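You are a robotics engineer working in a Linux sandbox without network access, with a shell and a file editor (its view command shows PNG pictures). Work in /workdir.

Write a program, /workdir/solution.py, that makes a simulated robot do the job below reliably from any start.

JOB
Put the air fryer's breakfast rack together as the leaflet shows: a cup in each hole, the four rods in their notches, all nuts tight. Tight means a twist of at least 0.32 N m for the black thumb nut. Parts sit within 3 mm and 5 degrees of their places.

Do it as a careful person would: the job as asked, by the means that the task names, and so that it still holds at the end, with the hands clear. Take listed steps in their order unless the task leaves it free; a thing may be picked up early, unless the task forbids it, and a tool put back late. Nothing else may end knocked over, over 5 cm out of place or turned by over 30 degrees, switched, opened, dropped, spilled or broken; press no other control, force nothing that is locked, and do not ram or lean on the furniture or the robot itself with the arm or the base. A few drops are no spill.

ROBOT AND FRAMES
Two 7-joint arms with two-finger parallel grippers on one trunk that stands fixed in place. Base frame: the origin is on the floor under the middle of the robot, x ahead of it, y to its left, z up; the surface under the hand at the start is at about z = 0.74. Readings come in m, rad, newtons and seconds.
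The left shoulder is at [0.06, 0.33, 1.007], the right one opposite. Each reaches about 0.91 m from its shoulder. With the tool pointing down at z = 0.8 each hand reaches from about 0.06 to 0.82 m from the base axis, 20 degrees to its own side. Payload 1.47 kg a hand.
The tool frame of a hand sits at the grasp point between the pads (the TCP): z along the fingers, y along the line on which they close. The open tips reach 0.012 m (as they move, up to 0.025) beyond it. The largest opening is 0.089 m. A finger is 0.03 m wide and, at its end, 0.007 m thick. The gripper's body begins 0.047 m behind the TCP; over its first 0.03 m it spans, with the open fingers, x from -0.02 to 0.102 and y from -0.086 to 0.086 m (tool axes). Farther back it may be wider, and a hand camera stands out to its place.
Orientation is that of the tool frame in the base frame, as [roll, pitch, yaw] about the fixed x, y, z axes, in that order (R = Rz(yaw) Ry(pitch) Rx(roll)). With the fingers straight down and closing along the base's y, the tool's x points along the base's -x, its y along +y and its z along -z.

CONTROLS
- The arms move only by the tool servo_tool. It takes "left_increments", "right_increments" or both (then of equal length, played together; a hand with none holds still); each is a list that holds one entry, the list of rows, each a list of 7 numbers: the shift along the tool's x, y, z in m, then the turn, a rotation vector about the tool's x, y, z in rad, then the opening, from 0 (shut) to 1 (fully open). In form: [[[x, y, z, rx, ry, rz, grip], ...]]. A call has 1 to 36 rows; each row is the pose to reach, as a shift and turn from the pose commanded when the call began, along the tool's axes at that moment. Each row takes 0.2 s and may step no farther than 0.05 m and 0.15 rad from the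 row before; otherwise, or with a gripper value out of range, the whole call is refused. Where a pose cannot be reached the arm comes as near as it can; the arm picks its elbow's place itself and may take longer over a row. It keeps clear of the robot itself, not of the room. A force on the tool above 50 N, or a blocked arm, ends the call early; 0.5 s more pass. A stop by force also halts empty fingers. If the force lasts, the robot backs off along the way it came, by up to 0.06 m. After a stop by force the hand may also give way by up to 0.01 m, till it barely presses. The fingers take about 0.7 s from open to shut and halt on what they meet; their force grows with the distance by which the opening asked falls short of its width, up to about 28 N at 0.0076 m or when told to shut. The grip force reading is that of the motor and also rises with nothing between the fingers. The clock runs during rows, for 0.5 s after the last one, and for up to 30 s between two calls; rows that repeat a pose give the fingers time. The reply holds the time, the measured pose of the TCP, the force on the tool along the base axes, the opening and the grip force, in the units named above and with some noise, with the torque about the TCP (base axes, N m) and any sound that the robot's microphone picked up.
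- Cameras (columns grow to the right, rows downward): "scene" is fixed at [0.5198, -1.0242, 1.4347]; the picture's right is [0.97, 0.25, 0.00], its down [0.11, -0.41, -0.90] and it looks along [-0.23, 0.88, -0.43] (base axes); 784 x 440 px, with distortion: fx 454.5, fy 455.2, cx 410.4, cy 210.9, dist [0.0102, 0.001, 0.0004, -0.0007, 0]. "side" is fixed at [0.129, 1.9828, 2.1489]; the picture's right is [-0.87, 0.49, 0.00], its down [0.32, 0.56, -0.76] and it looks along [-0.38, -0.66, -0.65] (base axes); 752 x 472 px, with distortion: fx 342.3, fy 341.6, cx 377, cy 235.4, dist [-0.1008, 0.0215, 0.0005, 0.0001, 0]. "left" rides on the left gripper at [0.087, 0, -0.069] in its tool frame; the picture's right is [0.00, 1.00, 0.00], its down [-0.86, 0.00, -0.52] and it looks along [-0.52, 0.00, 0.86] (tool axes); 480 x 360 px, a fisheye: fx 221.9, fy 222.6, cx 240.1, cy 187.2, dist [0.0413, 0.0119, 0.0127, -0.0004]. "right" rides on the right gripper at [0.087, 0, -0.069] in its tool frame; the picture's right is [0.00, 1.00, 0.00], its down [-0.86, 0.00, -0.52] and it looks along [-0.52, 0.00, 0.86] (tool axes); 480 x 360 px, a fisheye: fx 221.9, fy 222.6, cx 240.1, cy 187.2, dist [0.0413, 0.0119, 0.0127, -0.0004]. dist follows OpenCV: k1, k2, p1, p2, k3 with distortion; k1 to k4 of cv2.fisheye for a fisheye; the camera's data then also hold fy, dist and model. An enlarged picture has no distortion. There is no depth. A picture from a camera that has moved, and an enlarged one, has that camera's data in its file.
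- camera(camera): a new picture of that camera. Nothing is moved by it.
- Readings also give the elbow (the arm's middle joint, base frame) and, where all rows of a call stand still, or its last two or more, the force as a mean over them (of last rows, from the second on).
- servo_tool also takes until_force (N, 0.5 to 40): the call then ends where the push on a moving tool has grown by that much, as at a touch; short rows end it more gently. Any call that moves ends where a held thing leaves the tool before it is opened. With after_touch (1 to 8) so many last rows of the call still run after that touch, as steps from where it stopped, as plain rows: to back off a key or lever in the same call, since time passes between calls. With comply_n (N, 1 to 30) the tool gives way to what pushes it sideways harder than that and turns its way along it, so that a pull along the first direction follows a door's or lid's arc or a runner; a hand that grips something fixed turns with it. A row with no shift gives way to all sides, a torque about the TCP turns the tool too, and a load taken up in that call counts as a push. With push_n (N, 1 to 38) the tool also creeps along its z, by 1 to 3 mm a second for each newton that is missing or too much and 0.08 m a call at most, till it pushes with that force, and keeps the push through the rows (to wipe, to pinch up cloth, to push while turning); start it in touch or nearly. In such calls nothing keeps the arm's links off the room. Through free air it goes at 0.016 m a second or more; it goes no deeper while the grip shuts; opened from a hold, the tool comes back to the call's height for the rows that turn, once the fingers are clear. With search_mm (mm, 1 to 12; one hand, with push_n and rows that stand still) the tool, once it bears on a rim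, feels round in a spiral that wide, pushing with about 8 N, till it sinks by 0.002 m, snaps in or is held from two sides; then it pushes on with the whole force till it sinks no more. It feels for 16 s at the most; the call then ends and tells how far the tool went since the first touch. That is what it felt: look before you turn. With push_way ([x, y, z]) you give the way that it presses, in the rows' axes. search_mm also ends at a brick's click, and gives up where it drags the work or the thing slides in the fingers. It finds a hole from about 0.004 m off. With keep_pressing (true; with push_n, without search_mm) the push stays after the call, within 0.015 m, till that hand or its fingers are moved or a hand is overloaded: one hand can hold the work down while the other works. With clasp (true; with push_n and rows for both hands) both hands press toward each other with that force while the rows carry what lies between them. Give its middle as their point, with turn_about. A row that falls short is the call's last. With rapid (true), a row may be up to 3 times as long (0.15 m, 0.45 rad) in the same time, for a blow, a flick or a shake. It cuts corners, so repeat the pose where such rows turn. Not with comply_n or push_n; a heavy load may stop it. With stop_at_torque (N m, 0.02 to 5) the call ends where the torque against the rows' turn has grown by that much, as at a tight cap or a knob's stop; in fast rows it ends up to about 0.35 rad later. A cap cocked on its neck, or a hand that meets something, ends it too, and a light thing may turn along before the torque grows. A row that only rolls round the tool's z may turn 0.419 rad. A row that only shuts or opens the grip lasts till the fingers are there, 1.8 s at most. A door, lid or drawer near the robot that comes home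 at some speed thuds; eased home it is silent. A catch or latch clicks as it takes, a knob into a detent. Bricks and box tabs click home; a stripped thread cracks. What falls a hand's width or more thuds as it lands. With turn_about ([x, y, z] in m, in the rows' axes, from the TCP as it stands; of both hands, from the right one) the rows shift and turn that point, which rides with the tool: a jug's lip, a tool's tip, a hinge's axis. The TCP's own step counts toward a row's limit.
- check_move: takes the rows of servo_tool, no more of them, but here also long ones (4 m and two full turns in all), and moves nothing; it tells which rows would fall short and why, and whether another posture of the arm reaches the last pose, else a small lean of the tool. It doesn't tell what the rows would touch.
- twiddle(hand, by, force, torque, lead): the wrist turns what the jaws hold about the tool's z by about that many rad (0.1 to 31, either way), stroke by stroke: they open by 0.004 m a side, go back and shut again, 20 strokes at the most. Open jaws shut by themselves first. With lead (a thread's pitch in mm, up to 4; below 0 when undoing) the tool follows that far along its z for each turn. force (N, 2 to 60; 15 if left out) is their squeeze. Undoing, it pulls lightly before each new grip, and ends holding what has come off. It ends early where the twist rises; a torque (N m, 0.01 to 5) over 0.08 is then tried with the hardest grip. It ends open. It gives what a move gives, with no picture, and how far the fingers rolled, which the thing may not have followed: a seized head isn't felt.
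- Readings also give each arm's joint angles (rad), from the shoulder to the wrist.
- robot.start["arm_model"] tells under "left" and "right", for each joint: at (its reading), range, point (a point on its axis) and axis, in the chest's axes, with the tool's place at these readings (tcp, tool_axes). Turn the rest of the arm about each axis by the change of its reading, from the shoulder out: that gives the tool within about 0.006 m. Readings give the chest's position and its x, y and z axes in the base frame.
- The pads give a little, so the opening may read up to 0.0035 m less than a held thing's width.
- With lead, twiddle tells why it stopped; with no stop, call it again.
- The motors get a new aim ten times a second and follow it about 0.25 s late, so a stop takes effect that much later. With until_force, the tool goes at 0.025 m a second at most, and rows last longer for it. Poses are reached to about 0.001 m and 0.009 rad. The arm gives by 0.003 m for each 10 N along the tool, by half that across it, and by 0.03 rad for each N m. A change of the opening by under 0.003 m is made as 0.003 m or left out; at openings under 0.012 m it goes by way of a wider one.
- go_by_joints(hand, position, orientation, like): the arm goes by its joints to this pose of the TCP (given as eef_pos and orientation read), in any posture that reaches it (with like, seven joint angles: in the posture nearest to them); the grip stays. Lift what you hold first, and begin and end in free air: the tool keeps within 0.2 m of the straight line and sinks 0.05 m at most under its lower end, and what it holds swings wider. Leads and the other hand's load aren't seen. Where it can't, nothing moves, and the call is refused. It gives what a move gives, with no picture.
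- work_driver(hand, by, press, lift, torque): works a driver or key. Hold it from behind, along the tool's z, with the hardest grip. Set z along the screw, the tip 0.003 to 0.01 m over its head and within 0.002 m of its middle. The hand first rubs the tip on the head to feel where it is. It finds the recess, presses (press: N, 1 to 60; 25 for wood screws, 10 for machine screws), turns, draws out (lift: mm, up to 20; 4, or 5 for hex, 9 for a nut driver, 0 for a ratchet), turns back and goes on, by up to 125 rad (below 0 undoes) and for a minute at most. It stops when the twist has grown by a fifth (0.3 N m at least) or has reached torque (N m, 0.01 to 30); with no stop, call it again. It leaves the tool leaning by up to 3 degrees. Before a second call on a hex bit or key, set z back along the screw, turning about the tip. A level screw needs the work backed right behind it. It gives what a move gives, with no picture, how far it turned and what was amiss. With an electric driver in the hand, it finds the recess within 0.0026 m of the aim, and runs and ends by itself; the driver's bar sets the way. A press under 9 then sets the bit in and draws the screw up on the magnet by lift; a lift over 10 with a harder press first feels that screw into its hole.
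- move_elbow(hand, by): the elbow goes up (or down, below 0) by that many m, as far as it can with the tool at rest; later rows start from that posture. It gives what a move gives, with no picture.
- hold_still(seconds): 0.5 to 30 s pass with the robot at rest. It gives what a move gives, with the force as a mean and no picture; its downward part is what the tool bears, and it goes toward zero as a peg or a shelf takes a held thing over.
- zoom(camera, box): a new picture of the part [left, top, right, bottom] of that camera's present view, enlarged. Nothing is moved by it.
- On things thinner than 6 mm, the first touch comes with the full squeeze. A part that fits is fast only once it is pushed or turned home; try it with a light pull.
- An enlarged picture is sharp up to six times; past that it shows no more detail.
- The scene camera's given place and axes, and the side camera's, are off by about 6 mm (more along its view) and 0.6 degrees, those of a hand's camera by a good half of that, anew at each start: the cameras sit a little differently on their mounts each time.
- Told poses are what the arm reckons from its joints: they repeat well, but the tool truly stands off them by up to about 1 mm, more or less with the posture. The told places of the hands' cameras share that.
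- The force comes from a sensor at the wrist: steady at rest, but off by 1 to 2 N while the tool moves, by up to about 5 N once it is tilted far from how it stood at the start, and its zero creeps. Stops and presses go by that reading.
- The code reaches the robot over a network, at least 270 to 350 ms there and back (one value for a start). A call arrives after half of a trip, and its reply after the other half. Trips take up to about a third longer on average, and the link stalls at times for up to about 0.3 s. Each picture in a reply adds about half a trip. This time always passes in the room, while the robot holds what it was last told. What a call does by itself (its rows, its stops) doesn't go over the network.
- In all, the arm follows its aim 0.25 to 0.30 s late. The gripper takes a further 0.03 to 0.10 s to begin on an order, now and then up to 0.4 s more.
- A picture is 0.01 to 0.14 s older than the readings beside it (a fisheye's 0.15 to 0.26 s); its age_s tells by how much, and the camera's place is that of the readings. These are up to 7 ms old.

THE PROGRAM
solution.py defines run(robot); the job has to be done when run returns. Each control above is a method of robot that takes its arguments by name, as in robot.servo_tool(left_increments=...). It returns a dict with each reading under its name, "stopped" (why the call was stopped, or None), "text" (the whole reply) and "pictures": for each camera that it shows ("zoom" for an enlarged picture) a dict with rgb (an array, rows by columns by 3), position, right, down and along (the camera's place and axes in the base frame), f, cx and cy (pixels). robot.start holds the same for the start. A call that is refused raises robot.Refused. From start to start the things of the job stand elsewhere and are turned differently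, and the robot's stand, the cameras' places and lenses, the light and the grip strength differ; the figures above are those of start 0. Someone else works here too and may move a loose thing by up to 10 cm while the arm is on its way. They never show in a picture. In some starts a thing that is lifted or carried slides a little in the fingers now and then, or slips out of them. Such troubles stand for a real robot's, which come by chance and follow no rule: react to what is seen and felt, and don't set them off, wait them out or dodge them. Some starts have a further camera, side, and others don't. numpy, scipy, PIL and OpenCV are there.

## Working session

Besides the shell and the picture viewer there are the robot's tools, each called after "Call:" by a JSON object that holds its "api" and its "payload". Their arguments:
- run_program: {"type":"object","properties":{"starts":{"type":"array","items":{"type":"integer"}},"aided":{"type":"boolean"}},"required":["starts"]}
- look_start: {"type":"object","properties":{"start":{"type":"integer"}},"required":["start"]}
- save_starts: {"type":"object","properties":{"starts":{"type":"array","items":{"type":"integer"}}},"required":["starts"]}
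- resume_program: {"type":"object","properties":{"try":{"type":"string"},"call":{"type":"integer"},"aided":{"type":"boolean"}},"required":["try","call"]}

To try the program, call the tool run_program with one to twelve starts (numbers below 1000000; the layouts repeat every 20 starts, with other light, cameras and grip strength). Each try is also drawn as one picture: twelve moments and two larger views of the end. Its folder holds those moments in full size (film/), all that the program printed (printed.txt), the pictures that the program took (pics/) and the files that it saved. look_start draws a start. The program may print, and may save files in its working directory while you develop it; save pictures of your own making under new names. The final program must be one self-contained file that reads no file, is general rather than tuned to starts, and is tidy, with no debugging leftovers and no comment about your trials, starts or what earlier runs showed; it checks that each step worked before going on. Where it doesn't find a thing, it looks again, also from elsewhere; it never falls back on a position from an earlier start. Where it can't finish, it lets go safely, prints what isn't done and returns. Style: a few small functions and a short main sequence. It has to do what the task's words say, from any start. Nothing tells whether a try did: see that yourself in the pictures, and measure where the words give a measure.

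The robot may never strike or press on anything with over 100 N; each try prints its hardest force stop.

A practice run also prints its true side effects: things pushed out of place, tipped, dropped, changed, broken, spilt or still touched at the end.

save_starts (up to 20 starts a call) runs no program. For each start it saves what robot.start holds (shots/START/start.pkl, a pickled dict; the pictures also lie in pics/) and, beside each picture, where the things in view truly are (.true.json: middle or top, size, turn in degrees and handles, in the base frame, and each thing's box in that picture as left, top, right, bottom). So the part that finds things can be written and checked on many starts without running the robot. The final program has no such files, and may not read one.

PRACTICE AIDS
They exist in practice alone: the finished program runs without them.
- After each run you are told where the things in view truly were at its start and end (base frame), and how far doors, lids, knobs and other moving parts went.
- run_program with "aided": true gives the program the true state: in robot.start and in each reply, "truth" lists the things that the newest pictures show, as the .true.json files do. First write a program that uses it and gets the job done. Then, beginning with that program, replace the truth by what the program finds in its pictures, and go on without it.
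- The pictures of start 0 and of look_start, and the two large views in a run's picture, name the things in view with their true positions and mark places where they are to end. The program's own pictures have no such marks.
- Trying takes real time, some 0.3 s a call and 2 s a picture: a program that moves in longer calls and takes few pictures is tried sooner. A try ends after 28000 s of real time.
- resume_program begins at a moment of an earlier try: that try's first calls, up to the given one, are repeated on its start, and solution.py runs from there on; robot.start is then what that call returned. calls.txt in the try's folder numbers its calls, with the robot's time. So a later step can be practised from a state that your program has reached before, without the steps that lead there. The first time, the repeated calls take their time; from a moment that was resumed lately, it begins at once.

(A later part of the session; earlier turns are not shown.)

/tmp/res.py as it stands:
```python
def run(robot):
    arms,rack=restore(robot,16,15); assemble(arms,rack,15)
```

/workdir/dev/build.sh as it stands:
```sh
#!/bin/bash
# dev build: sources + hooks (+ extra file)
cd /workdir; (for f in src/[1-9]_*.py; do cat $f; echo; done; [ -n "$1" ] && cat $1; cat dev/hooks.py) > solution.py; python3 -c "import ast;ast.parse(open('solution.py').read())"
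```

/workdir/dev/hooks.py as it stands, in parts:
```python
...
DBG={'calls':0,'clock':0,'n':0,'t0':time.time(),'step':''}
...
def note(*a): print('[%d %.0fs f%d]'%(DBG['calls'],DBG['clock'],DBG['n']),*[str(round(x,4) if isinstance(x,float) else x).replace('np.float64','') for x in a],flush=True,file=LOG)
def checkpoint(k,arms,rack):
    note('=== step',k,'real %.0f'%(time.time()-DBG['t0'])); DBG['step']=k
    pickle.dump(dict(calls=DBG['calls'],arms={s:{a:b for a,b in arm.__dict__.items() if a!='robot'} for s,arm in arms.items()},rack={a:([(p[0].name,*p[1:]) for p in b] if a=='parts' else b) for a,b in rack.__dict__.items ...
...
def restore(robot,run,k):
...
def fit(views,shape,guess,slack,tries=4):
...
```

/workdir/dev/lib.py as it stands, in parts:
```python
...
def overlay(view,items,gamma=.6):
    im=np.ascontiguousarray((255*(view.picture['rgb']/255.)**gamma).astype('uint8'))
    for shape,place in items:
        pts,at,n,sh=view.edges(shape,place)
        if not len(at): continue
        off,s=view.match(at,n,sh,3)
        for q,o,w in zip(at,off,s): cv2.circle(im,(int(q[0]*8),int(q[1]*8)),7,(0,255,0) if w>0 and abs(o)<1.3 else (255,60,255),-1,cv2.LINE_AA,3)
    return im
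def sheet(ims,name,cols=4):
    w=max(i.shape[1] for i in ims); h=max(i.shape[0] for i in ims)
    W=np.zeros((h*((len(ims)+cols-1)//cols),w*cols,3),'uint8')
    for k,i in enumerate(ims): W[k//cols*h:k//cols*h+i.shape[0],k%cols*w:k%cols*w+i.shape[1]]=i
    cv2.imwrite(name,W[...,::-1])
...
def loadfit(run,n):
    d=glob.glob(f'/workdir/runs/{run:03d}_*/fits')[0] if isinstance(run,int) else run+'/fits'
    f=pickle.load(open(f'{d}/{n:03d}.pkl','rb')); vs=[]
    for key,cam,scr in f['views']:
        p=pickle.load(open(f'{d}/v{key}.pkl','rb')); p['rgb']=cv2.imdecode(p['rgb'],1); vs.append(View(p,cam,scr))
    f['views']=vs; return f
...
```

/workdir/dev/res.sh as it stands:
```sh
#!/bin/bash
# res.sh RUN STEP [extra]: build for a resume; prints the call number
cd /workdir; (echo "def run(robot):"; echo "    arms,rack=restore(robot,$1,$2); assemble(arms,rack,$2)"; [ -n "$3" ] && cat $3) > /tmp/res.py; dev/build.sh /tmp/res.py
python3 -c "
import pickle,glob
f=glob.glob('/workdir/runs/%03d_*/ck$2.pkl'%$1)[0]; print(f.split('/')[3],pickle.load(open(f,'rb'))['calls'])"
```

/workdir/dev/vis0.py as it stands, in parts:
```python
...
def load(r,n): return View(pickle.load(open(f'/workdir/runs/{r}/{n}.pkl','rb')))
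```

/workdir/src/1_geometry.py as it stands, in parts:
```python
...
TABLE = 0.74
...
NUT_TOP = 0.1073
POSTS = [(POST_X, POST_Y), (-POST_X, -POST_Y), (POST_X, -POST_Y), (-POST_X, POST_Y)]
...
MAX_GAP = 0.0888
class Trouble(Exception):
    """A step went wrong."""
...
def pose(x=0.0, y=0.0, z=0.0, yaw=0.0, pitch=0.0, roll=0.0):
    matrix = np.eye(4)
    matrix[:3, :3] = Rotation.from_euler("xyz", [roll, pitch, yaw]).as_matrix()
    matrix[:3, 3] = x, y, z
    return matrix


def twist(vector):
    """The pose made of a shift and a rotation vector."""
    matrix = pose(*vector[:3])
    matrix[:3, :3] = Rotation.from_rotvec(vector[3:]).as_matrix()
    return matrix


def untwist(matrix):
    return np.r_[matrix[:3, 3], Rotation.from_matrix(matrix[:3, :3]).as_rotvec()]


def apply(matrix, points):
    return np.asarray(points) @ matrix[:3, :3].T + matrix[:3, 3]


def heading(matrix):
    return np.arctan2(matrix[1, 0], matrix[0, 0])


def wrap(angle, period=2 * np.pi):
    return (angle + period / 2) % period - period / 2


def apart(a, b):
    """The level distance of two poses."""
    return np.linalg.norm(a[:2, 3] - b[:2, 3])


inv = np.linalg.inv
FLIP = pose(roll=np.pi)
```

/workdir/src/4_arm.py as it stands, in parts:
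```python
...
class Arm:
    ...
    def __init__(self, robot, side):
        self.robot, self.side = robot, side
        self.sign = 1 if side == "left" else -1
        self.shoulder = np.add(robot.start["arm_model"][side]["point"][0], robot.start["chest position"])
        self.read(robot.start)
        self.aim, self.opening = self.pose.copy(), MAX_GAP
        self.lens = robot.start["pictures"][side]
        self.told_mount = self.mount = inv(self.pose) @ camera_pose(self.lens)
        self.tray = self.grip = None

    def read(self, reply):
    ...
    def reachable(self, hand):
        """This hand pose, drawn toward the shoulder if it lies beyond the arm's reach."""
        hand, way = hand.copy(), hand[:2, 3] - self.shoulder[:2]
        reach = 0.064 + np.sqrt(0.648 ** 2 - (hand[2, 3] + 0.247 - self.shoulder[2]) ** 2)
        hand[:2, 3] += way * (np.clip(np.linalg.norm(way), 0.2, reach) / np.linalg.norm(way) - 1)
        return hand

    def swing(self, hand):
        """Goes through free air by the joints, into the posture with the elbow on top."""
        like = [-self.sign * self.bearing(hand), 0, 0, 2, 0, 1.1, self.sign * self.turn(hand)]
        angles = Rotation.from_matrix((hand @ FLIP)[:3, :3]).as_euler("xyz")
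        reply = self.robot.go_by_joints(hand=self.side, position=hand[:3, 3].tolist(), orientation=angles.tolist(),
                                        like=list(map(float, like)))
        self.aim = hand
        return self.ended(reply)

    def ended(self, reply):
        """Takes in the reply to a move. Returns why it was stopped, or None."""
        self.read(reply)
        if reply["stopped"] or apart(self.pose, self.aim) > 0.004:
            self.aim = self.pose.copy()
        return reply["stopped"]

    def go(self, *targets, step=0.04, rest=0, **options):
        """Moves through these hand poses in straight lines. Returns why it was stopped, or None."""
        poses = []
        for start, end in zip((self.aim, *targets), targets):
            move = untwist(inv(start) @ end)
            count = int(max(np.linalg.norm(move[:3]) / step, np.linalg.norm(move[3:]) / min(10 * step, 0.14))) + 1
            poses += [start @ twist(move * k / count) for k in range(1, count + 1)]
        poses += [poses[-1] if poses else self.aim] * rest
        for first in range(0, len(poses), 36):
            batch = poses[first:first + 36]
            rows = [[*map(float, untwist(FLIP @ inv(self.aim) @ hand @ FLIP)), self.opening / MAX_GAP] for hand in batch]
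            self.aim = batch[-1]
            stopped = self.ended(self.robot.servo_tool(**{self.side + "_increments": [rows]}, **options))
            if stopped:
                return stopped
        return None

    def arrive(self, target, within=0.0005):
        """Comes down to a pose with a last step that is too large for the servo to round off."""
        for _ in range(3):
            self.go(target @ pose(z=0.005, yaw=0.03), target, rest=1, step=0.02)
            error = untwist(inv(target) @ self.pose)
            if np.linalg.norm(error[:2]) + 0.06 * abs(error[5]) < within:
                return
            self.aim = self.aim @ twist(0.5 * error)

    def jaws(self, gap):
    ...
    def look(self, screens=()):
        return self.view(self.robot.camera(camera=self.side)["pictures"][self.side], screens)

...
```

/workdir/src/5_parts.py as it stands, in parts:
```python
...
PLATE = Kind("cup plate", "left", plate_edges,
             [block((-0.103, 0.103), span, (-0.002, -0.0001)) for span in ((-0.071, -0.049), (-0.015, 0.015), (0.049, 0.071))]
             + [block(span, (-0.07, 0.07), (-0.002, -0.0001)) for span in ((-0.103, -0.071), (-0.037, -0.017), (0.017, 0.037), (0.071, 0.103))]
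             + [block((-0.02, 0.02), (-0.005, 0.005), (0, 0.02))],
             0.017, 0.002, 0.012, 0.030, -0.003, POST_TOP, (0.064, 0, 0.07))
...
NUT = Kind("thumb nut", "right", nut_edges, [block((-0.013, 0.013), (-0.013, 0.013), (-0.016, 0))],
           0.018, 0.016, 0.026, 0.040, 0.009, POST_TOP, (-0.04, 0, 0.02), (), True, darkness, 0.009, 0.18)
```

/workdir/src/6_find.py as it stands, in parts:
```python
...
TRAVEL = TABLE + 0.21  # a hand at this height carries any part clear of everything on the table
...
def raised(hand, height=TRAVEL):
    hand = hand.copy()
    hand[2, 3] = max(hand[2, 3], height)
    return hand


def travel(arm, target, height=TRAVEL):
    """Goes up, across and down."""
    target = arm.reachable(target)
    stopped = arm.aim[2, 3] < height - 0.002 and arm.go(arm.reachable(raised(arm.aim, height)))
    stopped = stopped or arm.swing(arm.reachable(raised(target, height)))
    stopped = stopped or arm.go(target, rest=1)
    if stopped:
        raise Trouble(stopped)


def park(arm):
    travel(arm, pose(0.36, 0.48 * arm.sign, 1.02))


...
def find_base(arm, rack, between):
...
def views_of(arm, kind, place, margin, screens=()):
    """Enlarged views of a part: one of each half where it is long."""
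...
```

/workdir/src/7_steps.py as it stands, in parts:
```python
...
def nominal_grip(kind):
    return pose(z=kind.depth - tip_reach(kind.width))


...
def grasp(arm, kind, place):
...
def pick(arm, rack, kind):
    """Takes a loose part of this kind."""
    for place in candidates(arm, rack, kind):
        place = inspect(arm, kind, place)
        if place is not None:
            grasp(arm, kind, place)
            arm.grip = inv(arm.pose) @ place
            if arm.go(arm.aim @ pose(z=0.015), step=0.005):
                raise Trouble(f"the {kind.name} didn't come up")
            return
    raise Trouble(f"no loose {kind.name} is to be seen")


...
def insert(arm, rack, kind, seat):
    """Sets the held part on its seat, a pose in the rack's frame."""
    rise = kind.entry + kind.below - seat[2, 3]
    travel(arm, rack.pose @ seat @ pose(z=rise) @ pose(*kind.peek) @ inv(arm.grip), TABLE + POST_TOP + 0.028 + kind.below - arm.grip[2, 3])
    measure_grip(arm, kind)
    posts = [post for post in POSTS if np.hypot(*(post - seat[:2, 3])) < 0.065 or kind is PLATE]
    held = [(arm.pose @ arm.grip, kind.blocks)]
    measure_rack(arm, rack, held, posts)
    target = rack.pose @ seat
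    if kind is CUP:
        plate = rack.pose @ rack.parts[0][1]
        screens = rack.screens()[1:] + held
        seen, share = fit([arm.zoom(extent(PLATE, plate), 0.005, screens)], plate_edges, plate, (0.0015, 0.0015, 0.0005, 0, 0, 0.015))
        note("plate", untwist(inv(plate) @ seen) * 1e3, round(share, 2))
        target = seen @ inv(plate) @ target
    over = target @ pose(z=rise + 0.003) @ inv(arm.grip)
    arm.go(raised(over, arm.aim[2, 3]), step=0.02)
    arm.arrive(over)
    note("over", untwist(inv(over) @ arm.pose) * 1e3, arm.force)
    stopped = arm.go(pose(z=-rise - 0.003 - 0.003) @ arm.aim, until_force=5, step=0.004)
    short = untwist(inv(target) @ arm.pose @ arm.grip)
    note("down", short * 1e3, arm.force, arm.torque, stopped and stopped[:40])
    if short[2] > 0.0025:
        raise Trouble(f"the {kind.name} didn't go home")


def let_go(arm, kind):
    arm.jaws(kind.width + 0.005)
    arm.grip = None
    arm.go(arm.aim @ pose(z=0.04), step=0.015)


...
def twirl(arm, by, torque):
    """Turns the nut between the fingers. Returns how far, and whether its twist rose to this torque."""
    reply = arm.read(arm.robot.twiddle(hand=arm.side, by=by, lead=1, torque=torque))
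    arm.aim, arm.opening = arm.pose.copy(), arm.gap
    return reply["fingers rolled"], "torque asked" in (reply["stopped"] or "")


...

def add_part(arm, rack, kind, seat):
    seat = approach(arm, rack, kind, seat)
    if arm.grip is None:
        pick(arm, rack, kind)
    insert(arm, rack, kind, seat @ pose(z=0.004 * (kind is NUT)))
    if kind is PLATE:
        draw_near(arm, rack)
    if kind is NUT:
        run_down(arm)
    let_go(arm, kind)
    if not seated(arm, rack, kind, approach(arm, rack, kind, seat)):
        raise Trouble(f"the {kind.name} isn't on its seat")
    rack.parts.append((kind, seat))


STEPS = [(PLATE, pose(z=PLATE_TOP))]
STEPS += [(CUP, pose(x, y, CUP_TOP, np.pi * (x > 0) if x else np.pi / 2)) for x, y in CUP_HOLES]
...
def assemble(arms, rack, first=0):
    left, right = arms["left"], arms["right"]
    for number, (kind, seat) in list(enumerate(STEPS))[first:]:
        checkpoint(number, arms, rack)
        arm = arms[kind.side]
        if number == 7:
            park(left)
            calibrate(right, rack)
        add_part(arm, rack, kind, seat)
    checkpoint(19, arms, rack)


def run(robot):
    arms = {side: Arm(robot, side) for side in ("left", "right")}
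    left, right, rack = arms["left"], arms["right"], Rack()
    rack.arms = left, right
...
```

```bash
cd /workdir; cat > dev/x_nut3.py <<'E'
def take_nut(arm, rack, post, other):
    way=apply(rack.pose,(*post,0))-apply(rack.pose,(*other,0))
    place=pose(*apply(rack.pose,(*post,NUT_TOP)),np.arctan2(way[1],way[0]))
    arm.opening=NUT.room
    travel(arm, place @ pose(-0.0, 0, 0.085), place[2, 3] + 0.085)
    seen,q=fit(views_of(arm,NUT,place,.008),nut_edges,place,(.004,.004,.0005,0,0,.18)); note('nut',untwist(inv(place)@seen)*1e3,q)
    place=pose(*seen[:3,3],heading(place))
    grasp(arm,NUT,place); return place
def phase(arm,place):
    seen,q=fit(views_of(arm,NUT,place,.006),nut_edges,place,(.002,.002,.0005,0,0,.18)); return seen,q
def run(robot):
    arms,rack=restore(robot,21,19); left,right=arms['left'],arms['right']
    P=sorted(POSTS,key=lambda p:np.linalg.norm(apply(rack.pose,(*p,0))[:2]-right.shoulder[:2]))[0]; Q=(-P[0],-P[1])
    travel(right,pose(.33,-.1,.98))
    take_nut(left,rack,Q,P); place=take_nut(right,rack,P,Q)
    rack.place=place; checkpoint(20,arms,rack)
    arm=right; arm.jaws(0); h0=heading(arm.pose); place,q=phase(arm,place); n0=heading(place); tot=0
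    note('zero',arm.torque,arm.squeeze,left.force)
    for k in range(22):
        arm.go(arm.aim@pose(yaw=-.05),rest=2); t1=arm.torque[2]
        seen,q=phase(arm,place); tot+=wrap(heading(seen)-heading(place),np.pi/9); place=seen
        arm.read(DBG['last']); left.read(DBG['last'])
        note(k,round(heading(arm.pose)-h0,3),round(tot,3),round(q,2),t1,arm.torque[2],arm.force,arm.gap,left.force)
E
dev/build.sh dev/x_nut3.py
```

```text
(no output)
```

Call:
{"api": "resume_program", "payload": {"try": "021_start6", "call": 545}}

```text
start 6: the program crashed; ended at 1315 s after 24 calls; force stops 0; side effects: fr nut1 is still touched; fr nut2 is still touched; picture: runs/022_start6/film.png
truly, at the start (base frame, m): rack base middle [0.546, 0.166, 0.79], turned -101.0 degrees; cup plate middle [0.55, 0.465, 0.766], turned -90.0 degrees; egg cup middle [0.425, 0.541, 0.759], turned -90.0 degrees; egg cup middle [0.425, 0.465, 0.759], turned -90.0 degrees; egg cup middle [0.425, 0.389, 0.759], turned -90.0 degrees; egg cup middle [0.351, 0.541, 0.759], turned -90.0 degrees; egg cup middle [0.351, 0.465, 0.759], turned -90.0 degrees; egg cup middle [0.351, 0.389, 0.759], turned -90.0 degrees; side frame middle [0.613, -0.06, 0.775], turned -90.0 degrees; keeper bar middle [0.531, -0.06, 0.756], turned -90.0 degrees; side frame middle [0.573, -0.06, 0.775], turned -90.0 degrees; keeper bar middle [0.493, -0.06, 0.756], turned -90.0 degrees; sausage rod middle [0.452, -0.105, 0.758], turned 0.0 degrees; sausage rod middle [0.414, -0.105, 0.758], turned 0.0 degrees; sausage rod middle [0.376, -0.105, 0.758], turned 0.0 degrees; sausage rod middle [0.338, -0.105, 0.758], turned 0.0 degrees
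truly, at the end (base frame, m): rack base middle [0.413, 0.144, 0.79], turned 180.0 degrees; cup plate middle [0.413, 0.143, 0.769], turned 0.0 degrees; egg cup middle [0.413, 0.176, 0.759], turned 150.0 degrees; egg cup middle [0.412, 0.112, 0.759], turned 161.0 degrees; egg cup middle [0.36, 0.177, 0.759], turned -101.0 degrees; egg cup middle [0.465, 0.176, 0.759], turned 54.0 degrees; egg cup middle [0.466, 0.112, 0.759], turned 69.0 degrees; egg cup middle [0.359, 0.111, 0.759], turned -104.0 degrees; side frame middle [0.321, 0.144, 0.792], turned -90.0 degrees; keeper bar middle [0.321, 0.145, 0.827], turned -90.0 degrees; side frame middle [0.506, 0.143, 0.792], turned -90.0 degrees; keeper bar middle [0.506, 0.144, 0.827], turned -90.0 degrees; sausage rod middle [0.412, 0.103, 0.814], turned -90.0 degrees; sausage rod middle [0.413, 0.129, 0.814], turned -90.0 degrees; sausage rod middle [0.413, 0.156, 0.814], turned -90.0 degrees; sausage rod middle [0.413, 0.184, 0.814], turned -90.0 degrees
Traceback (most recent call last):
  File "solution.py", line 1016, in run
    try: _run(Proxy(robot))
         ~~~~^^^^^^^^^^^^^^
  File "solution.py", line 962, in run
    arm.read(DBG['last']); left.read(DBG['last'])
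    ~~~~~~~~^^^^^^^^^^^^^
  File "solution.py", line 430, in read
    roll, pitch, yaw = reply[self.side + "_orientation"]
                       ~~~~~^^^^^^^^^^^^^^^^^^^^^^^^^^^^
KeyError: 'right_orientation'
```

```bash
cd /workdir; grep -v jaws runs/022_start6/log.txt | cut -c1-220
```

```text
[551 1285s f1] nut [ -0.49   4.5    0.09   0.    -0.   116.76] 0.9815
[556 1294s f1] gripped 0.0239 21.9 [0.1 0.4 0. ] [-0.01 -0.12  0.31 -0.4  -3.    2.18]
[559 1300s f2] nut [ -0.24  -3.11   0.07   0.    -0.   -31.22] 0.9815
[564 1309s f2] gripped 0.0248 22.1 [ 0.4  1.1 -0.6] [ 0.25  0.08  0.53  0.6  -5.    1.78]
[564 1309s f2] === step 20 real 487
[567 1312s f3] zero [-0.12  0.15  0.03] 27.1 [0.1 0.4 0. ]
```

```bash
cd /workdir; cat > /tmp/a.py <<'E'
exec(open('/workdir/dev/lib.py').read())
ims=[]
for run,n in ((21,12),(21,24),(21,36),(21,48),(22,1),(22,2),(22,3)):
    f=loadfit(run,n); print(run,n,f['guess'][:3,3]*1e3,f['pose'][:3,3]*1e3,np.degrees(heading(f['guess'])).round(),f['share'], f['views'][0].picture.get('age_s'))
    ims.append(overlay(f['views'][0],[(nut_edges,f['pose'])]))
sheet(ims[3:],'/tmp/m.png',4)
E
python3 /tmp/a.py; tail -26 runs/022_start6/calls.txt | tr '\n' ';'
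```

```text
21 12 [508.29 200.71 847.3 ] [508.34 201.26 847.57] 50.0 0.9907407407407407 0.217
21 24 [323.25  82.37 847.3 ] [323.55  81.03 847.43] 57.0 0.9722222222222222 0.203
21 36 [507.6   80.74 847.3 ] [507.69  80.99 847.68] 43.0 0.9814814814814815 0.204
21 48 [324.05 201.01 847.3 ] [323.05 201.02 847.45] 64.0 0.9814814814814815 0.213
22 1 [508.05 200.63 847.3 ] [505.19 204.13 847.39] 33.0 0.9814814814814815 0.243
22 2 [323.8   81.01 847.3 ] [322.31  83.75 847.37] -147.0 0.9814814814814815 0.201
22 3 [322.31  83.75 847.37] [322.38  83.58 847.5 ] -147.0 0.9361702127659575 0.224
544 1276.1 s servo_tool;545 1276.5 s zoom;546 1277.9 s servo_tool;547 1280.0 s go_by_joints;548 1281.3 s servo_tool;549 1283.8 s go_by_joints;550 1285.3 s servo_tool;551 1285.7 s zoom;552 1287.3 s servo_tool;553 1289.0 s servo_tool;554 1290.7 s servo_tool;555 1292.6 s servo_tool;556 1293.9 s servo_tool;557 1298.8 s go_by_joints;558 1300.5 s servo_tool;559 1300.9 s zoom;560 1302.4 s servo_tool;561 1304.1 s servo_tool;562 1305.8 s servo_tool;563 1308.0 s servo_tool;564 1309.3 s servo_tool;565 1310.7 s servo_tool;566 1312.0 s servo_tool;567 1312.3 s zoom;568 1314.2 s servo_tool;569 1314.6 s zoom;
```

View /workdir/runs/022_start6/film.png

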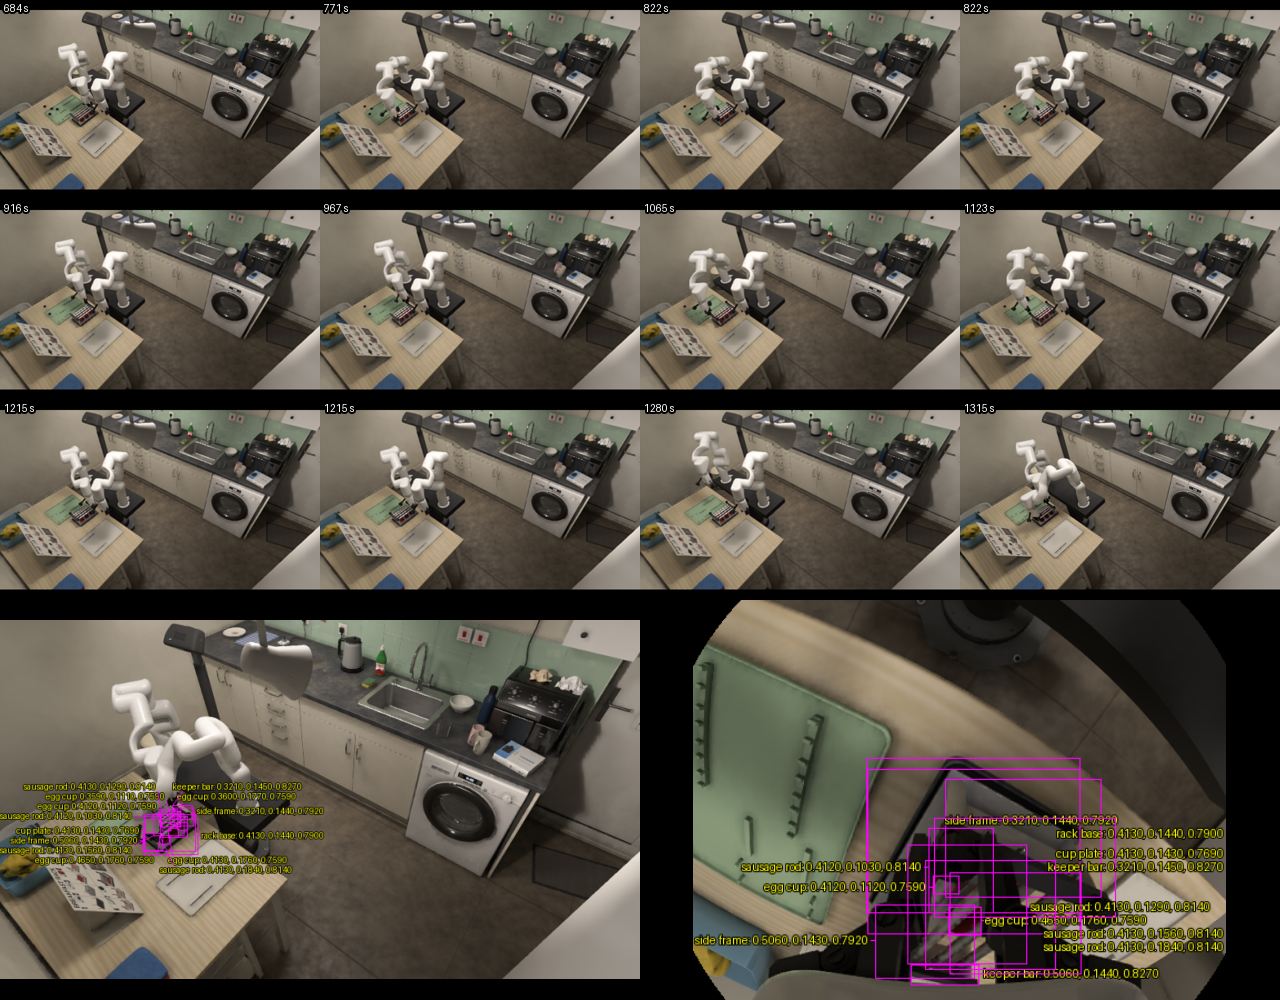

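```bash
cd /workdir; grep -h "grip \|calibrated" runs/013_start6/log.txt runs/014_start6/log.txt runs/015_start*/log.txt 2>/dev/null| cut -c1-150 | head -40; python3 - <<'E'
s=open('/workdir/dev/x_nut3.py').read()
s=s[:s.index('def run')]+'''def run(robot):
    arms,rack=restore(robot,22,20); left,right=arms['left'],arms['right']; place=rack.place
    arm=right; arm.jaws(0); h0=heading(arm.pose); place,q=phase(arm,place); n0=heading(place); tot=0
    note('zero',arm.torque,arm.squeeze,left.force)
    for k in range(22):
        arm.go(arm.aim@pose(yaw=-.05),rest=2); t1=arm.torque[2]; left.read(DBG['last'])
        seen,q=phase(arm,place); tot+=wrap(heading(seen)-heading(place),np.pi/9); place=seen
        arm.read(robot.hold_still(seconds=.5))
        note(k,round(wrap(heading(arm.pose)-h0),3),round(tot,3),round(q,2),t1,arm.torque[2],arm.force,arm.gap,left.force)
'''
open('/workdir/dev/x_nut4.py','w').write(s)
E
dev/build.sh dev/x_nut4.py
```

```text
(no output)
```

Call:
{"api": "resume_program", "payload": {"try": "022_start6", "call": 564}}

```text
start 6: the program ran to its end; ended at 1392 s after 69 calls; force stops 0; side effects: fr nut1 is still touched; fr nut2 is still touched; picture: runs/023_start6/film.png
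truly, at the start (base frame, m): rack base middle [0.546, 0.166, 0.79], turned -101.0 degrees; cup plate middle [0.55, 0.465, 0.766], turned -90.0 degrees; egg cup middle [0.425, 0.541, 0.759], turned -90.0 degrees; egg cup middle [0.425, 0.465, 0.759], turned -90.0 degrees; egg cup middle [0.425, 0.389, 0.759], turned -90.0 degrees; egg cup middle [0.351, 0.541, 0.759], turned -90.0 degrees; egg cup middle [0.351, 0.465, 0.759], turned -90.0 degrees; egg cup middle [0.351, 0.389, 0.759], turned -90.0 degrees; side frame middle [0.613, -0.06, 0.775], turned -90.0 degrees; keeper bar middle [0.531, -0.06, 0.756], turned -90.0 degrees; side frame middle [0.573, -0.06, 0.775], turned -90.0 degrees; keeper bar middle [0.493, -0.06, 0.756], turned -90.0 degrees; sausage rod middle [0.452, -0.105, 0.758], turned 0.0 degrees; sausage rod middle [0.414, -0.105, 0.758], turned 0.0 degrees; sausage rod middle [0.376, -0.105, 0.758], turned 0.0 degrees; sausage rod middle [0.338, -0.105, 0.758], turned 0.0 degrees
truly, at the end (base frame, m): rack base middle [0.413, 0.144, 0.79], turned 180.0 degrees; cup plate middle [0.413, 0.143, 0.769], turned 0.0 degrees; egg cup middle [0.412, 0.176, 0.759], turned 150.0 degrees; egg cup middle [0.411, 0.112, 0.759], turned 160.0 degrees; egg cup middle [0.36, 0.177, 0.759], turned -101.0 degrees; egg cup middle [0.465, 0.176, 0.759], turned 53.0 degrees; egg cup middle [0.466, 0.112, 0.759], turned 68.0 degrees; egg cup middle [0.359, 0.112, 0.759], turned -104.0 degrees; side frame middle [0.321, 0.144, 0.792], turned -90.0 degrees; keeper bar middle [0.321, 0.145, 0.827], turned -90.0 degrees; side frame middle [0.505, 0.143, 0.792], turned -90.0 degrees; keeper bar middle [0.505, 0.144, 0.827], turned -91.0 degrees; sausage rod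 middle [0.412, 0.103, 0.814], turned -90.0 degrees; sausage rod middle [0.412, 0.129, 0.814], turned -90.0 degrees; sausage rod middle [0.413, 0.156, 0.814], turned -90.0 degrees; sausage rod middle [0.413, 0.184, 0.814], turned -90.0 degrees
real 189
```

```bash
cd /workdir; grep -v jaws runs/023_start6/log.txt | cut -c1-220
```

```text
[567 1312s f1] zero [-0.21  0.06  0.08] 27.5 [0.1 0.4 0. ]
[570 1316s f2] 0 -0.051 -0.012 0.96 -0.06 -0.01 [ 0.4  1.2 -0.7] 0.0244 [ 0.4  0.4 -0.1]
[573 1320s f3] 1 -0.103 -0.062 0.96 0.0 0.09 [-0.2  1.8 -0.9] 0.0244 [ 0.1  0.6 -0.1]
[576 1324s f4] 2 -0.148 -0.102 0.96 0.06 0.0 [ 0.   1.3 -0.8] 0.0244 [0.  0.5 0.1]
[579 1327s f5] 3 -0.201 -0.155 0.97 0.1 0.09 [-0.3  2.2 -0.9] 0.0239 [ 0.1  0.4 -0.1]
[582 1331s f6] 4 -0.251 -0.203 0.96 0.1 0.11 [-0.2  1.5 -0.7] 0.0239 [-0.1  0.4 -0.1]
[585 1334s f7] 5 -0.302 -0.249 0.94 0.21 0.12 [-0.1  2.2 -0.8] 0.0239 [0.  0.5 0. ]
[588 1338s f8] 6 -0.351 -0.298 0.97 0.28 0.08 [ 0.   1.5 -0.8] 0.0239 [ 0.2  0.3 -0.1]
[591 1341s f9] 7 -0.401 -0.34 0.99 0.26 0.19 [-0.2  2.5 -0.9] 0.0239 [-0.1  0.2  0.3]
[594 1345s f10] 8 -0.45 -0.383 0.96 0.32 0.14 [-0.2  2.4 -1. ] 0.0239 [-0.1  0.1  0. ]
[597 1348s f11] 9 -0.499 -0.427 0.99 0.27 0.07 [-1.1 -0.1  1.2] 0.0239 [0.3 0.1 0. ]
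[600 1352s f12] 10 -0.546 -0.466 0.96 0.29 0.18 [ 0.8  3.4 -0.9] 0.0239 [0.1 0.1 0. ]
[603 1356s f13] 11 -0.6 -0.515 0.95 0.3 0.13 [-1.7 -0.7  1.2] 0.0239 [-0.4  0.2  0.4]
[606 1359s f14] 12 -0.647 -0.556 0.98 0.34 0.25 [-0.7  4.6 -0.7] 0.0239 [-0.4  0.1  0.7]
[609 1363s f15] 13 -0.694 -0.594 1.0 0.34 0.1 [-0.2  1.9 -0.4] 0.0239 [ 0.7 -0.7  0.1]
[612 1366s f16] 14 -0.741 -0.637 1.0 0.38 0.24 [-2.2  0.4 -0.1] 0.0244 [ 0.4 -0.4  0.2]
[615 1370s f17] 15 -0.794 -0.679 0.99 0.47 0.2 [-2.5  2.  -0.9] 0.0244 [ 1.  -0.7  0.1]
[618 1374s f18] 16 -0.843 -0.721 0.98 0.34 0.12 [-1.8  1.8 -0.9] 0.0244 [ 1.4 -1.   0. ]
[621 1377s f19] 17 -0.892 -0.755 0.99 0.32 0.3 [-1.8  3.  -0.4] 0.0244 [ 1.1 -0.6  0.1]
[624 1381s f20] 18 -0.94 -0.786 0.98 0.48 0.26 [ 0.   3.4 -0.8] 0.0248 [ 0.6 -0.8  0.5]
[627 1384s f21] 19 -0.993 -0.805 0.98 0.44 0.14 [-3.4  0.2 -0.5] 0.0248 [ 0.1 -1.1  0.1]
[630 1388s f22] 20 -1.042 -0.821 0.97 0.36 0.28 [-1.9  0.6  1.2] 0.0253 [ 1.4 -0.3  0.1]
[633 1392s f23] 21 -1.089 -0.832 0.99 0.48 0.18 [-0.2  4.2 -0.9] 0.0253 [ 0.1 -0.6  0.1]
```

```bash
cd /workdir; python3 - <<'E'
s=open('/workdir/dev/x_nut3.py').read()
s=s[:s.index('def run')]+'''def probe(arm,place,n=10):
    hand=place@inv(nominal_grip(NUT)); arm.opening=.04
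    arm.go(hand,rest=1); place0,q=phase(arm,place); note('nut at',untwist(inv(place)@place0)*1e3,q); place=place0
    arm.jaws(0); h0=heading(arm.pose); tot=0
    for k in range(n):
        arm.go(arm.aim@pose(yaw=-.08),rest=1); t1=arm.torque[2]
        seen,q=phase(arm,place); tot+=wrap(heading(seen)-heading(place),np.pi/9); place=seen
        note(k,round(wrap(heading(arm.pose)-h0),3),round(tot,3),round(q,2),t1,arm.gap)
    arm.jaws(.04); arm.go(hand,rest=1)
def run(robot):
    arms,rack=restore(robot,22,20); left,right=arms['left'],arms['right']; place=rack.place
    note(twirl(right,2.5,.45)); probe(right,place)
    for t in (.5,.6,.8):
        note(t,twirl(right,2.5,t),right.gap); right.go(place@inv(nominal_grip(NUT)),rest=1); note(untwist(inv(place)@phase(right,place)[0])*1e3)
    probe(right,place,6)
'''
open('/workdir/dev/x_nut4.py','w').write(s)
E
dev/build.sh dev/x_nut4.py
```

```text
(no output)
```

Call:
{"api": "resume_program", "payload": {"try": "022_start6", "call": 564}}

```text
start 6: the program ran to its end; ended at 1417 s after 54 calls; force stops 0; side effects: fr nut2 is still touched; picture: runs/024_start6/film.png
truly, at the start (base frame, m): rack base middle [0.546, 0.166, 0.79], turned -101.0 degrees; cup plate middle [0.55, 0.465, 0.766], turned -90.0 degrees; egg cup middle [0.425, 0.541, 0.759], turned -90.0 degrees; egg cup middle [0.425, 0.465, 0.759], turned -90.0 degrees; egg cup middle [0.425, 0.389, 0.759], turned -90.0 degrees; egg cup middle [0.351, 0.541, 0.759], turned -90.0 degrees; egg cup middle [0.351, 0.465, 0.759], turned -90.0 degrees; egg cup middle [0.351, 0.389, 0.759], turned -90.0 degrees; side frame middle [0.613, -0.06, 0.775], turned -90.0 degrees; keeper bar middle [0.531, -0.06, 0.756], turned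 -90.0 degrees; side frame middle [0.573, -0.06, 0.775], turned -90.0 degrees; keeper bar middle [0.493, -0.06, 0.756], turned -90.0 degrees; sausage rod middle [0.452, -0.105, 0.758], turned 0.0 degrees; sausage rod middle [0.414, -0.105, 0.758], turned 0.0 degrees; sausage rod middle [0.376, -0.105, 0.758], turned 0.0 degrees; sausage rod middle [0.338, -0.105, 0.758], turned 0.0 degrees
truly, at the end (base frame, m): rack base middle [0.413, 0.144, 0.79], turned 179.0 degrees; cup plate middle [0.412, 0.143, 0.769], turned -1.0 degrees; egg cup middle [0.412, 0.176, 0.759], turned 149.0 degrees; egg cup middle [0.411, 0.112, 0.759], turned 160.0 degrees; egg cup middle [0.36, 0.177, 0.759], turned -102.0 degrees; egg cup middle [0.465, 0.175, 0.759], turned 53.0 degrees; egg cup middle [0.465, 0.112, 0.759], turned 68.0 degrees; egg cup middle [0.358, 0.112, 0.759], turned -104.0 degrees; side frame middle [0.321, 0.144, 0.792], turned -91.0 degrees; keeper bar middle [0.321, 0.145, 0.827], turned -91.0 degrees; side frame middle [0.505, 0.142, 0.792], turned -91.0 degrees; keeper bar middle [0.505, 0.143, 0.827], turned -91.0 degrees; sausage rod middle [0.411, 0.102, 0.814], turned -91.0 degrees; sausage rod middle [0.412, 0.129, 0.814], turned -91.0 degrees; sausage rod middle [0.412, 0.156, 0.814], turned -91.0 degrees; sausage rod middle [0.413, 0.184, 0.814], turned -91.0 degrees
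real 176
```

```bash
cd /workdir; grep -v jaws runs/024_start6/log.txt | cut -c1-220
```

```text
[565 1322s f0] STOP twiddle the twist at the wrist rose to the torque asked for
[565 1322s f0] TEXT twiddle ['fingers rolled: 0.454', 'strokes: 2', 'stopped: the twist at the wrist rose to the torque asked for']
[565 1322s f0] (0.454, True)
[567 1324s f1] nut at [  0.1   -0.11   0.11   0.     0.   183.41] 0.9907
[571 1329s f2] 0 -0.065 -0.067 0.99 0.37 0.0255
[573 1331s f3] 1 -0.146 -0.122 0.95 0.31 0.0255
[575 1333s f4] 2 -0.224 -0.135 0.96 0.34 0.026
[577 1335s f5] 3 -0.306 -0.141 0.95 0.25 0.026
[579 1337s f6] 4 -0.388 -0.147 0.96 0.3 0.026
[581 1339s f7] 5 -0.467 -0.158 0.95 0.23 0.0255
[583 1341s f8] 6 -0.551 -0.16 0.97 0.26 0.0253
[585 1343s f9] 7 -0.634 -0.158 0.98 0.1 0.0248
[587 1345s f10] 8 -0.705 -0.16 0.98 0.36 0.0239
[589 1347s f11] 9 -0.781 -0.207 0.99 0.41 0.0239
[592 1364s f11] STOP twiddle the twist at the wrist rose to the torque asked for
[592 1364s f11] TEXT twiddle ['fingers rolled: 0.017', 'strokes: 2', 'stopped: the twist at the wrist rose to the torque asked for']
[592 1364s f11] 0.5 (0.017, True) 0.0363
[594 1366s f12] [  0.15  -0.64  -0.01   0.     0.   194.65]
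[595 1379s f12] STOP twiddle the twist at the wrist rose to the torque asked for
[595 1379s f12] TEXT twiddle ['fingers rolled: 0.14', 'strokes: 2', 'stopped: the twist at the wrist rose to the torque asked for']
[595 1379s f12] 0.6 (0.14, True) 0.0375
[597 1380s f13] [ -0.04  -0.    -0.08   0.     0.   183.88]
[598 1390s f13] TEXT twiddle ['fingers rolled: 2.496', 'strokes: 2']
[598 1390s f13] 0.8 (2.496, False) 0.038
[600 1395s f14] [-2.38  0.31  0.2  -0.    0.   37.88]
[602 1397s f15] nut at [-2.41  0.32  0.22 -0.    0.   52.01] 0.2315
[606 1402s f16] 0 -0.077 0.065 0.33 0.15 0.0253
[608 1404s f17] 1 -0.161 0.053 0.98 0.18 0.0244
[610 1406s f18] 2 -0.229 0.046 1.0 0.46 0.0239
[612 1408s f19] 3 -0.304 0.034 1.0 0.61 0.0248
[614 1410s f20] 4 -0.386 0.026 0.98 0.48 0.0253
[616 1412s f21] 5 -0.47 0.016 0.96 0.38 0.0255
```

```bash
cd /workdir; python3 - <<'E'
import pickle
for s in (0,19):
    d=pickle.load(open(f'/workdir/shots/{s}/start.pkl','rb')); print(d['arm_model']['left']['range'], d['arm_model']['right']['range'][6])
s=open('src/7_steps.py').read()
old=s[s.index('def add_part'):s.index('STEPS = [(PLATE')]
new=old+'''def take_nut(arm, rack, post):
    """Grips the nut on a post, with the camera on the side away from the rack."""
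    place = rack.pose @ pose(*post, NUT_TOP, np.arctan2(post[1], post[0]) + 0.7)
    arm.opening = NUT.room
    travel(arm, place @ pose(z=0.085), place[2, 3] + 0.085)
    seen, share = fit(views_of(arm, NUT, place, 0.008), nut_edges, place, (0.006, 0.006, 0.0005, 0, 0, NUT.spin))
    note("nut", untwist(inv(place) @ seen) * 1e3, share)
    if share < 0.6:
        raise Trouble("a nut is not to be seen on its post")
    grasp(arm, NUT, pose(*seen[:3, 3], heading(place)))


def tighten(arm):
    """Turns the gripped nut in small steps, stroke by stroke, till it bears a lasting twist."""
    start, best = arm.aim, 0.0
    for stroke in range(6):
        arm.jaws(NUT.room)
        arm.go(start, rest=2)
        zero, twists = arm.torque[2], []
        arm.jaws(0)
        while len(twists) < 20 and best < 0.42 and not arm.go(arm.aim @ pose(yaw=-0.08), rest=1):
            twists.append(arm.torque[2] - zero)
            best = max(best, sum(twists[-3:]) / 3)
        note("twists", np.array(twists), best, arm.force, arm.gap)
        if best >= (0.42 if stroke < 2 else 0.34):
            arm.go(arm.aim @ pose(yaw=0.012))
            return
    raise Trouble(f"a nut takes no more than {best:.2f} N m")


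def tighten_pair(arms, rack, posts):
    """Tightens two opposite nuts; each hand holds the rack for the other."""
    posts = sorted(posts, key=lambda post: -apply(rack.pose, (*post, 0))[1])
    for arm in arms:
        travel(arm, pose(rack.pose[0, 3], rack.pose[1, 3] + 0.3 * arm.sign, TRAVEL, 0))
    for arm, post in zip(arms, posts):
        take_nut(arm, rack, post)
    for arm in arms:
        tighten(arm)
    for arm in arms:
        let_go(arm, NUT)


'''
s=s.replace(old,new).replace('''    checkpoint(19, arms, rack)
''','''    checkpoint(19, arms, rack)
    for posts in (POSTS[:2], POSTS[2:]):
        tighten_pair((left, right), rack, posts)
    for arm in (left, right):
        park(arm)
''')
open('src/7_steps.py','w').write(s)
E
dev/res.sh 21 19
```

```text
[[-3.05433, 3.05433], [-2.02458, 2.05949], [-3.05433, 3.05433], [-0.05236, 3.15905], [-3.05433, 3.05433], [-1.65806, 3.10669], [-3.05433, 3.05433]] [-3.05433, 3.05433]
[[-3.05433, 3.05433], [-2.02458, 2.05949], [-3.05433, 3.05433], [-0.05236, 3.15905], [-3.05433, 3.05433], [-1.65806, 3.10669], [-3.05433, 3.05433]] [-3.05433, 3.05433]
021_start6 545
```

Call:
{"api": "resume_program", "payload": {"try": "021_start6", "call": 545}}

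```text
start 6: the program ran to its end; ended at 1458 s after 118 calls; force stops 0; side effects: none; picture: runs/025_start6/film.png
truly, at the start (base frame, m): rack base middle [0.546, 0.166, 0.79], turned -101.0 degrees; cup plate middle [0.55, 0.465, 0.766], turned -90.0 degrees; egg cup middle [0.425, 0.541, 0.759], turned -90.0 degrees; egg cup middle [0.425, 0.465, 0.759], turned -90.0 degrees; egg cup middle [0.425, 0.389, 0.759], turned -90.0 degrees; egg cup middle [0.351, 0.541, 0.759], turned -90.0 degrees; egg cup middle [0.351, 0.465, 0.759], turned -90.0 degrees; egg cup middle [0.351, 0.389, 0.759], turned -90.0 degrees; side frame middle [0.613, -0.06, 0.775], turned -90.0 degrees; keeper bar middle [0.531, -0.06, 0.756], turned -90.0 degrees; side frame middle [0.573, -0.06, 0.775], turned -90.0 degrees; keeper bar middle [0.493, -0.06, 0.756], turned -90.0 degrees; sausage rod middle [0.452, -0.105, 0.758], turned 0.0 degrees; sausage rod middle [0.414, -0.105, 0.758], turned 0.0 degrees; sausage rod middle [0.376, -0.105, 0.758], turned 0.0 degrees; sausage rod middle [0.338, -0.105, 0.758], turned 0.0 degrees
truly, at the end (base frame, m): rack base middle [0.414, 0.145, 0.79], turned 180.0 degrees; cup plate middle [0.413, 0.144, 0.769], turned 0.0 degrees; egg cup middle [0.413, 0.176, 0.759], turned 149.0 degrees; egg cup middle [0.412, 0.113, 0.759], turned 160.0 degrees; egg cup middle [0.361, 0.177, 0.759], turned -101.0 degrees; egg cup middle [0.466, 0.176, 0.759], turned 53.0 degrees; egg cup middle [0.466, 0.113, 0.759], turned 68.0 degrees; egg cup middle [0.36, 0.112, 0.759], turned -104.0 degrees; side frame middle [0.322, 0.145, 0.792], turned -91.0 degrees; keeper bar middle [0.322, 0.146, 0.827], turned -91.0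 degrees; side frame middle [0.506, 0.143, 0.792], turned -90.0 degrees; keeper bar middle [0.506, 0.144, 0.827], turned -91.0 degrees; sausage rod middle [0.413, 0.103, 0.814], turned -90.0 degrees; sausage rod middle [0.413, 0.13, 0.814], turned -91.0 degrees; sausage rod middle [0.414, 0.157, 0.814], turned -91.0 degrees; sausage rod middle [0.414, 0.185, 0.814], turned -90.0 degrees
real 224
```

```bash
cd /workdir; grep -v jaws runs/025_start6/log.txt | cut -c1-220
```

```text
[545 0s f0] === step 19 real 0
[553 1290s f1] nut [  2.76   3.58  -0.12  -0.     0.   114.63] 0.9907
[559 1300s f1] gripped 0.0244 24.3 [-1.5  2.   0. ] [ 0.08 -0.16 -0.08 -7.59  2.01 -1.81]
[562 1306s f2] nut [ -1.53  -2.31   0.21  -0.     0.   -38.54] 0.9815
[567 1315s f2] gripped 0.0239 22.1 [ 0.1  1.6 -0.6] [ 0.3  -0.5   0.39 -1.59  0.   -4.22]
[579 1331s f2] twists [0.13 0.24 0.25 0.27 0.35 0.45 0.43 0.48] 0.4533 [ 2.7 -1.2  0.2] 0.0244
[593 1350s f2] twists [0.16 0.15 0.22 0.26 0.33 0.3  0.41 0.46 0.52] 0.4633 [-3.   2.7 -0.8] 0.0244
[607 1375s f3] nut [  2.42  -4.82  -0.14  -0.    -0.   -81.64] 0.963
[612 1383s f3] gripped 0.0244 21.9 [ 0.1 -0.9  0. ] [ 0.16  0.17  0.04 -1.59 -4.    1.58]
[615 1386s f4] nut [  -1.22    2.19    0.22   -0.      0.   -191.3 ] 0.9537
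[620 1395s f4] gripped 0.026 27.4 [ 0.7  1.8 -0.7] [0.08 0.36 0.18 1.59 2.   3.99]
[633 1413s f4] twists [0.21 0.17 0.08 0.32 0.48 0.38 0.32 0.55 0.68] 0.5167 [0.4 5.2 0.1] 0.0244
[652 1438s f4] twists [0.18 0.19 0.18 0.21 0.41 0.3  0.2  0.25 0.22 0.2  0.3  0.4  0.4  0.5 ] 0.4333 [-1.1 -1.7 -0.7] 0.0244
```

```bash
cd /workdir; python3 - <<'E'
s=open('src/7_steps.py').read()
s=s.replace('''    place = rack.pose @ pose(*post, NUT_TOP, np.arctan2(post[1], post[0]) + 0.7)
''','''    place = rack.pose @ pose(*post, NUT_TOP, np.arctan2(post[1], post[0]) + 0.7)
    turn = wrap(arm.turn(place) - 0.8)
    place = place @ pose(yaw=np.clip(turn, -2.0, 2.0) - turn)
''').replace("(0.006, 0.006, 0.0005, 0, 0, NUT.spin)","(0.008, 0.008, 0.0005, 0, 0, NUT.spin)")
s=s.replace('''        while len(twists) < 20 and best < 0.42 and not arm.go(arm.aim @ pose(yaw=-0.08), rest=1):
            twists.append(arm.torque[2] - zero)
            best = max(best, sum(twists[-3:]) / 3)
''','''        while len(twists) < 36 and best < 0.4:
            arm.go(arm.aim @ pose(yaw=-0.045), rest=1)
            twists.append(arm.torque[2] - zero)
            best = max(best, sum(twists[-6:]) / 6)
''').replace("(0.42 if stroke < 2 else 0.34)","(0.4 if stroke < 2 else 0.33)")
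s=s.replace('''            if arm.go(arm.aim @ pose(z=0.015), step=0.005):
                raise Trouble(f"the {kind.name} didn't come up")
''','''            arm.go(arm.aim @ pose(z=0.015), step=0.005)
''')
s=s.replace('''        add_part(arm, rack, kind, seat)
    checkpoint(19''','''        for attempt in range(4):
            try:
                add_part(arm, rack, kind, seat)
                break
            except Trouble as trouble:
                note("TROUBLE", trouble)
                print("step", number, "call", DBG["calls"], trouble)
                if attempt == 3:
                    raise
                arm.go(raised(arm.aim, TABLE + 0.25))
                arm.look()
                if "rack" in str(trouble):
                    find_base(arm, rack, rack.pose[:2, 3])
    checkpoint(19''')
open('src/7_steps.py','w').write(s)
s=open('src/4_arm.py').read()
old=s[s.index('    def ended'):s.index('    def arrive')]
new='''    def ended(self, reply):
        """Takes in the reply to a move. Returns whether a touch ended it."""
        stopped = self.read(reply)["stopped"]
        if stopped or apart(self.pose, self.aim) > 0.004:
            self.aim = self.pose.copy()
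        if stopped and "left the tool" in stopped:
            self.grip = None
        if stopped and "as much as was asked" not in stopped:
            raise Trouble(stopped)
        return bool(stopped)

    def go(self, *targets, step=0.04, rest=0, **options):
        """Moves through these hand poses in straight lines. Returns whether a touch ended the move."""
        poses = []
        for start, end in zip((self.aim, *targets), targets):
            move = untwist(inv(start) @ end)
            count = int(max(np.linalg.norm(move[:3]) / step, np.linalg.norm(move[3:]) / min(10 * step, 0.14))) + 1
            poses += [start @ twist(move * k / count) for k in range(1, count + 1)]
        poses += [poses[-1] if poses else self.aim] * rest
        for first in range(0, len(poses), 36):
            batch = poses[first:first + 36]
            rows = [[*map(float, untwist(FLIP @ inv(self.aim) @ hand @ FLIP)), self.opening / MAX_GAP] for hand in batch]
            self.aim = batch[-1]
            if self.ended(self.robot.servo_tool(**{self.side + "_increments": [rows]}, **options)):
                return True
        return False

'''
s=s.replace(old,new)
s=s.replace('''        reply = self.robot.go_by_joints(hand=self.side, position=hand[:3, 3].tolist(), orientation=angles.tolist(),
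                                        like=list(map(float, like)))
''','''        try:
            reply = self.robot.go_by_joints(hand=self.side, position=hand[:3, 3].tolist(), orientation=angles.tolist(),
                                            like=list(map(float, like)))
        except self.robot.Refused as refusal:
            note("REFUSED", refusal)
            return self.go(hand)
''')
open('src/4_arm.py','w').write(s)
s=open('src/6_find.py').read()
old=s[s.index('    stopped = arm.aim[2, 3] <'):s.index('def park')]
s=s.replace(old,'''    if arm.aim[2, 3] < height - 0.002:
        arm.go(arm.reachable(raised(arm.aim, height)))
    arm.swing(arm.reachable(raised(target, height)))
    arm.go(target, rest=1)


''')
open('src/6_find.py','w').write(s)
s=open('src/7_steps.py').read()
s=s.replace("stopped and stopped[:40]","stopped")
open('src/7_steps.py','w').write(s)
E
dev/build.sh; grep -h "as much as" runs/016_start6/log.txt | head -2; grep -rh "changed by as much" runs/016_start6/*.txt | head -1 | cut -c1-300
```

```text
(no output)
```

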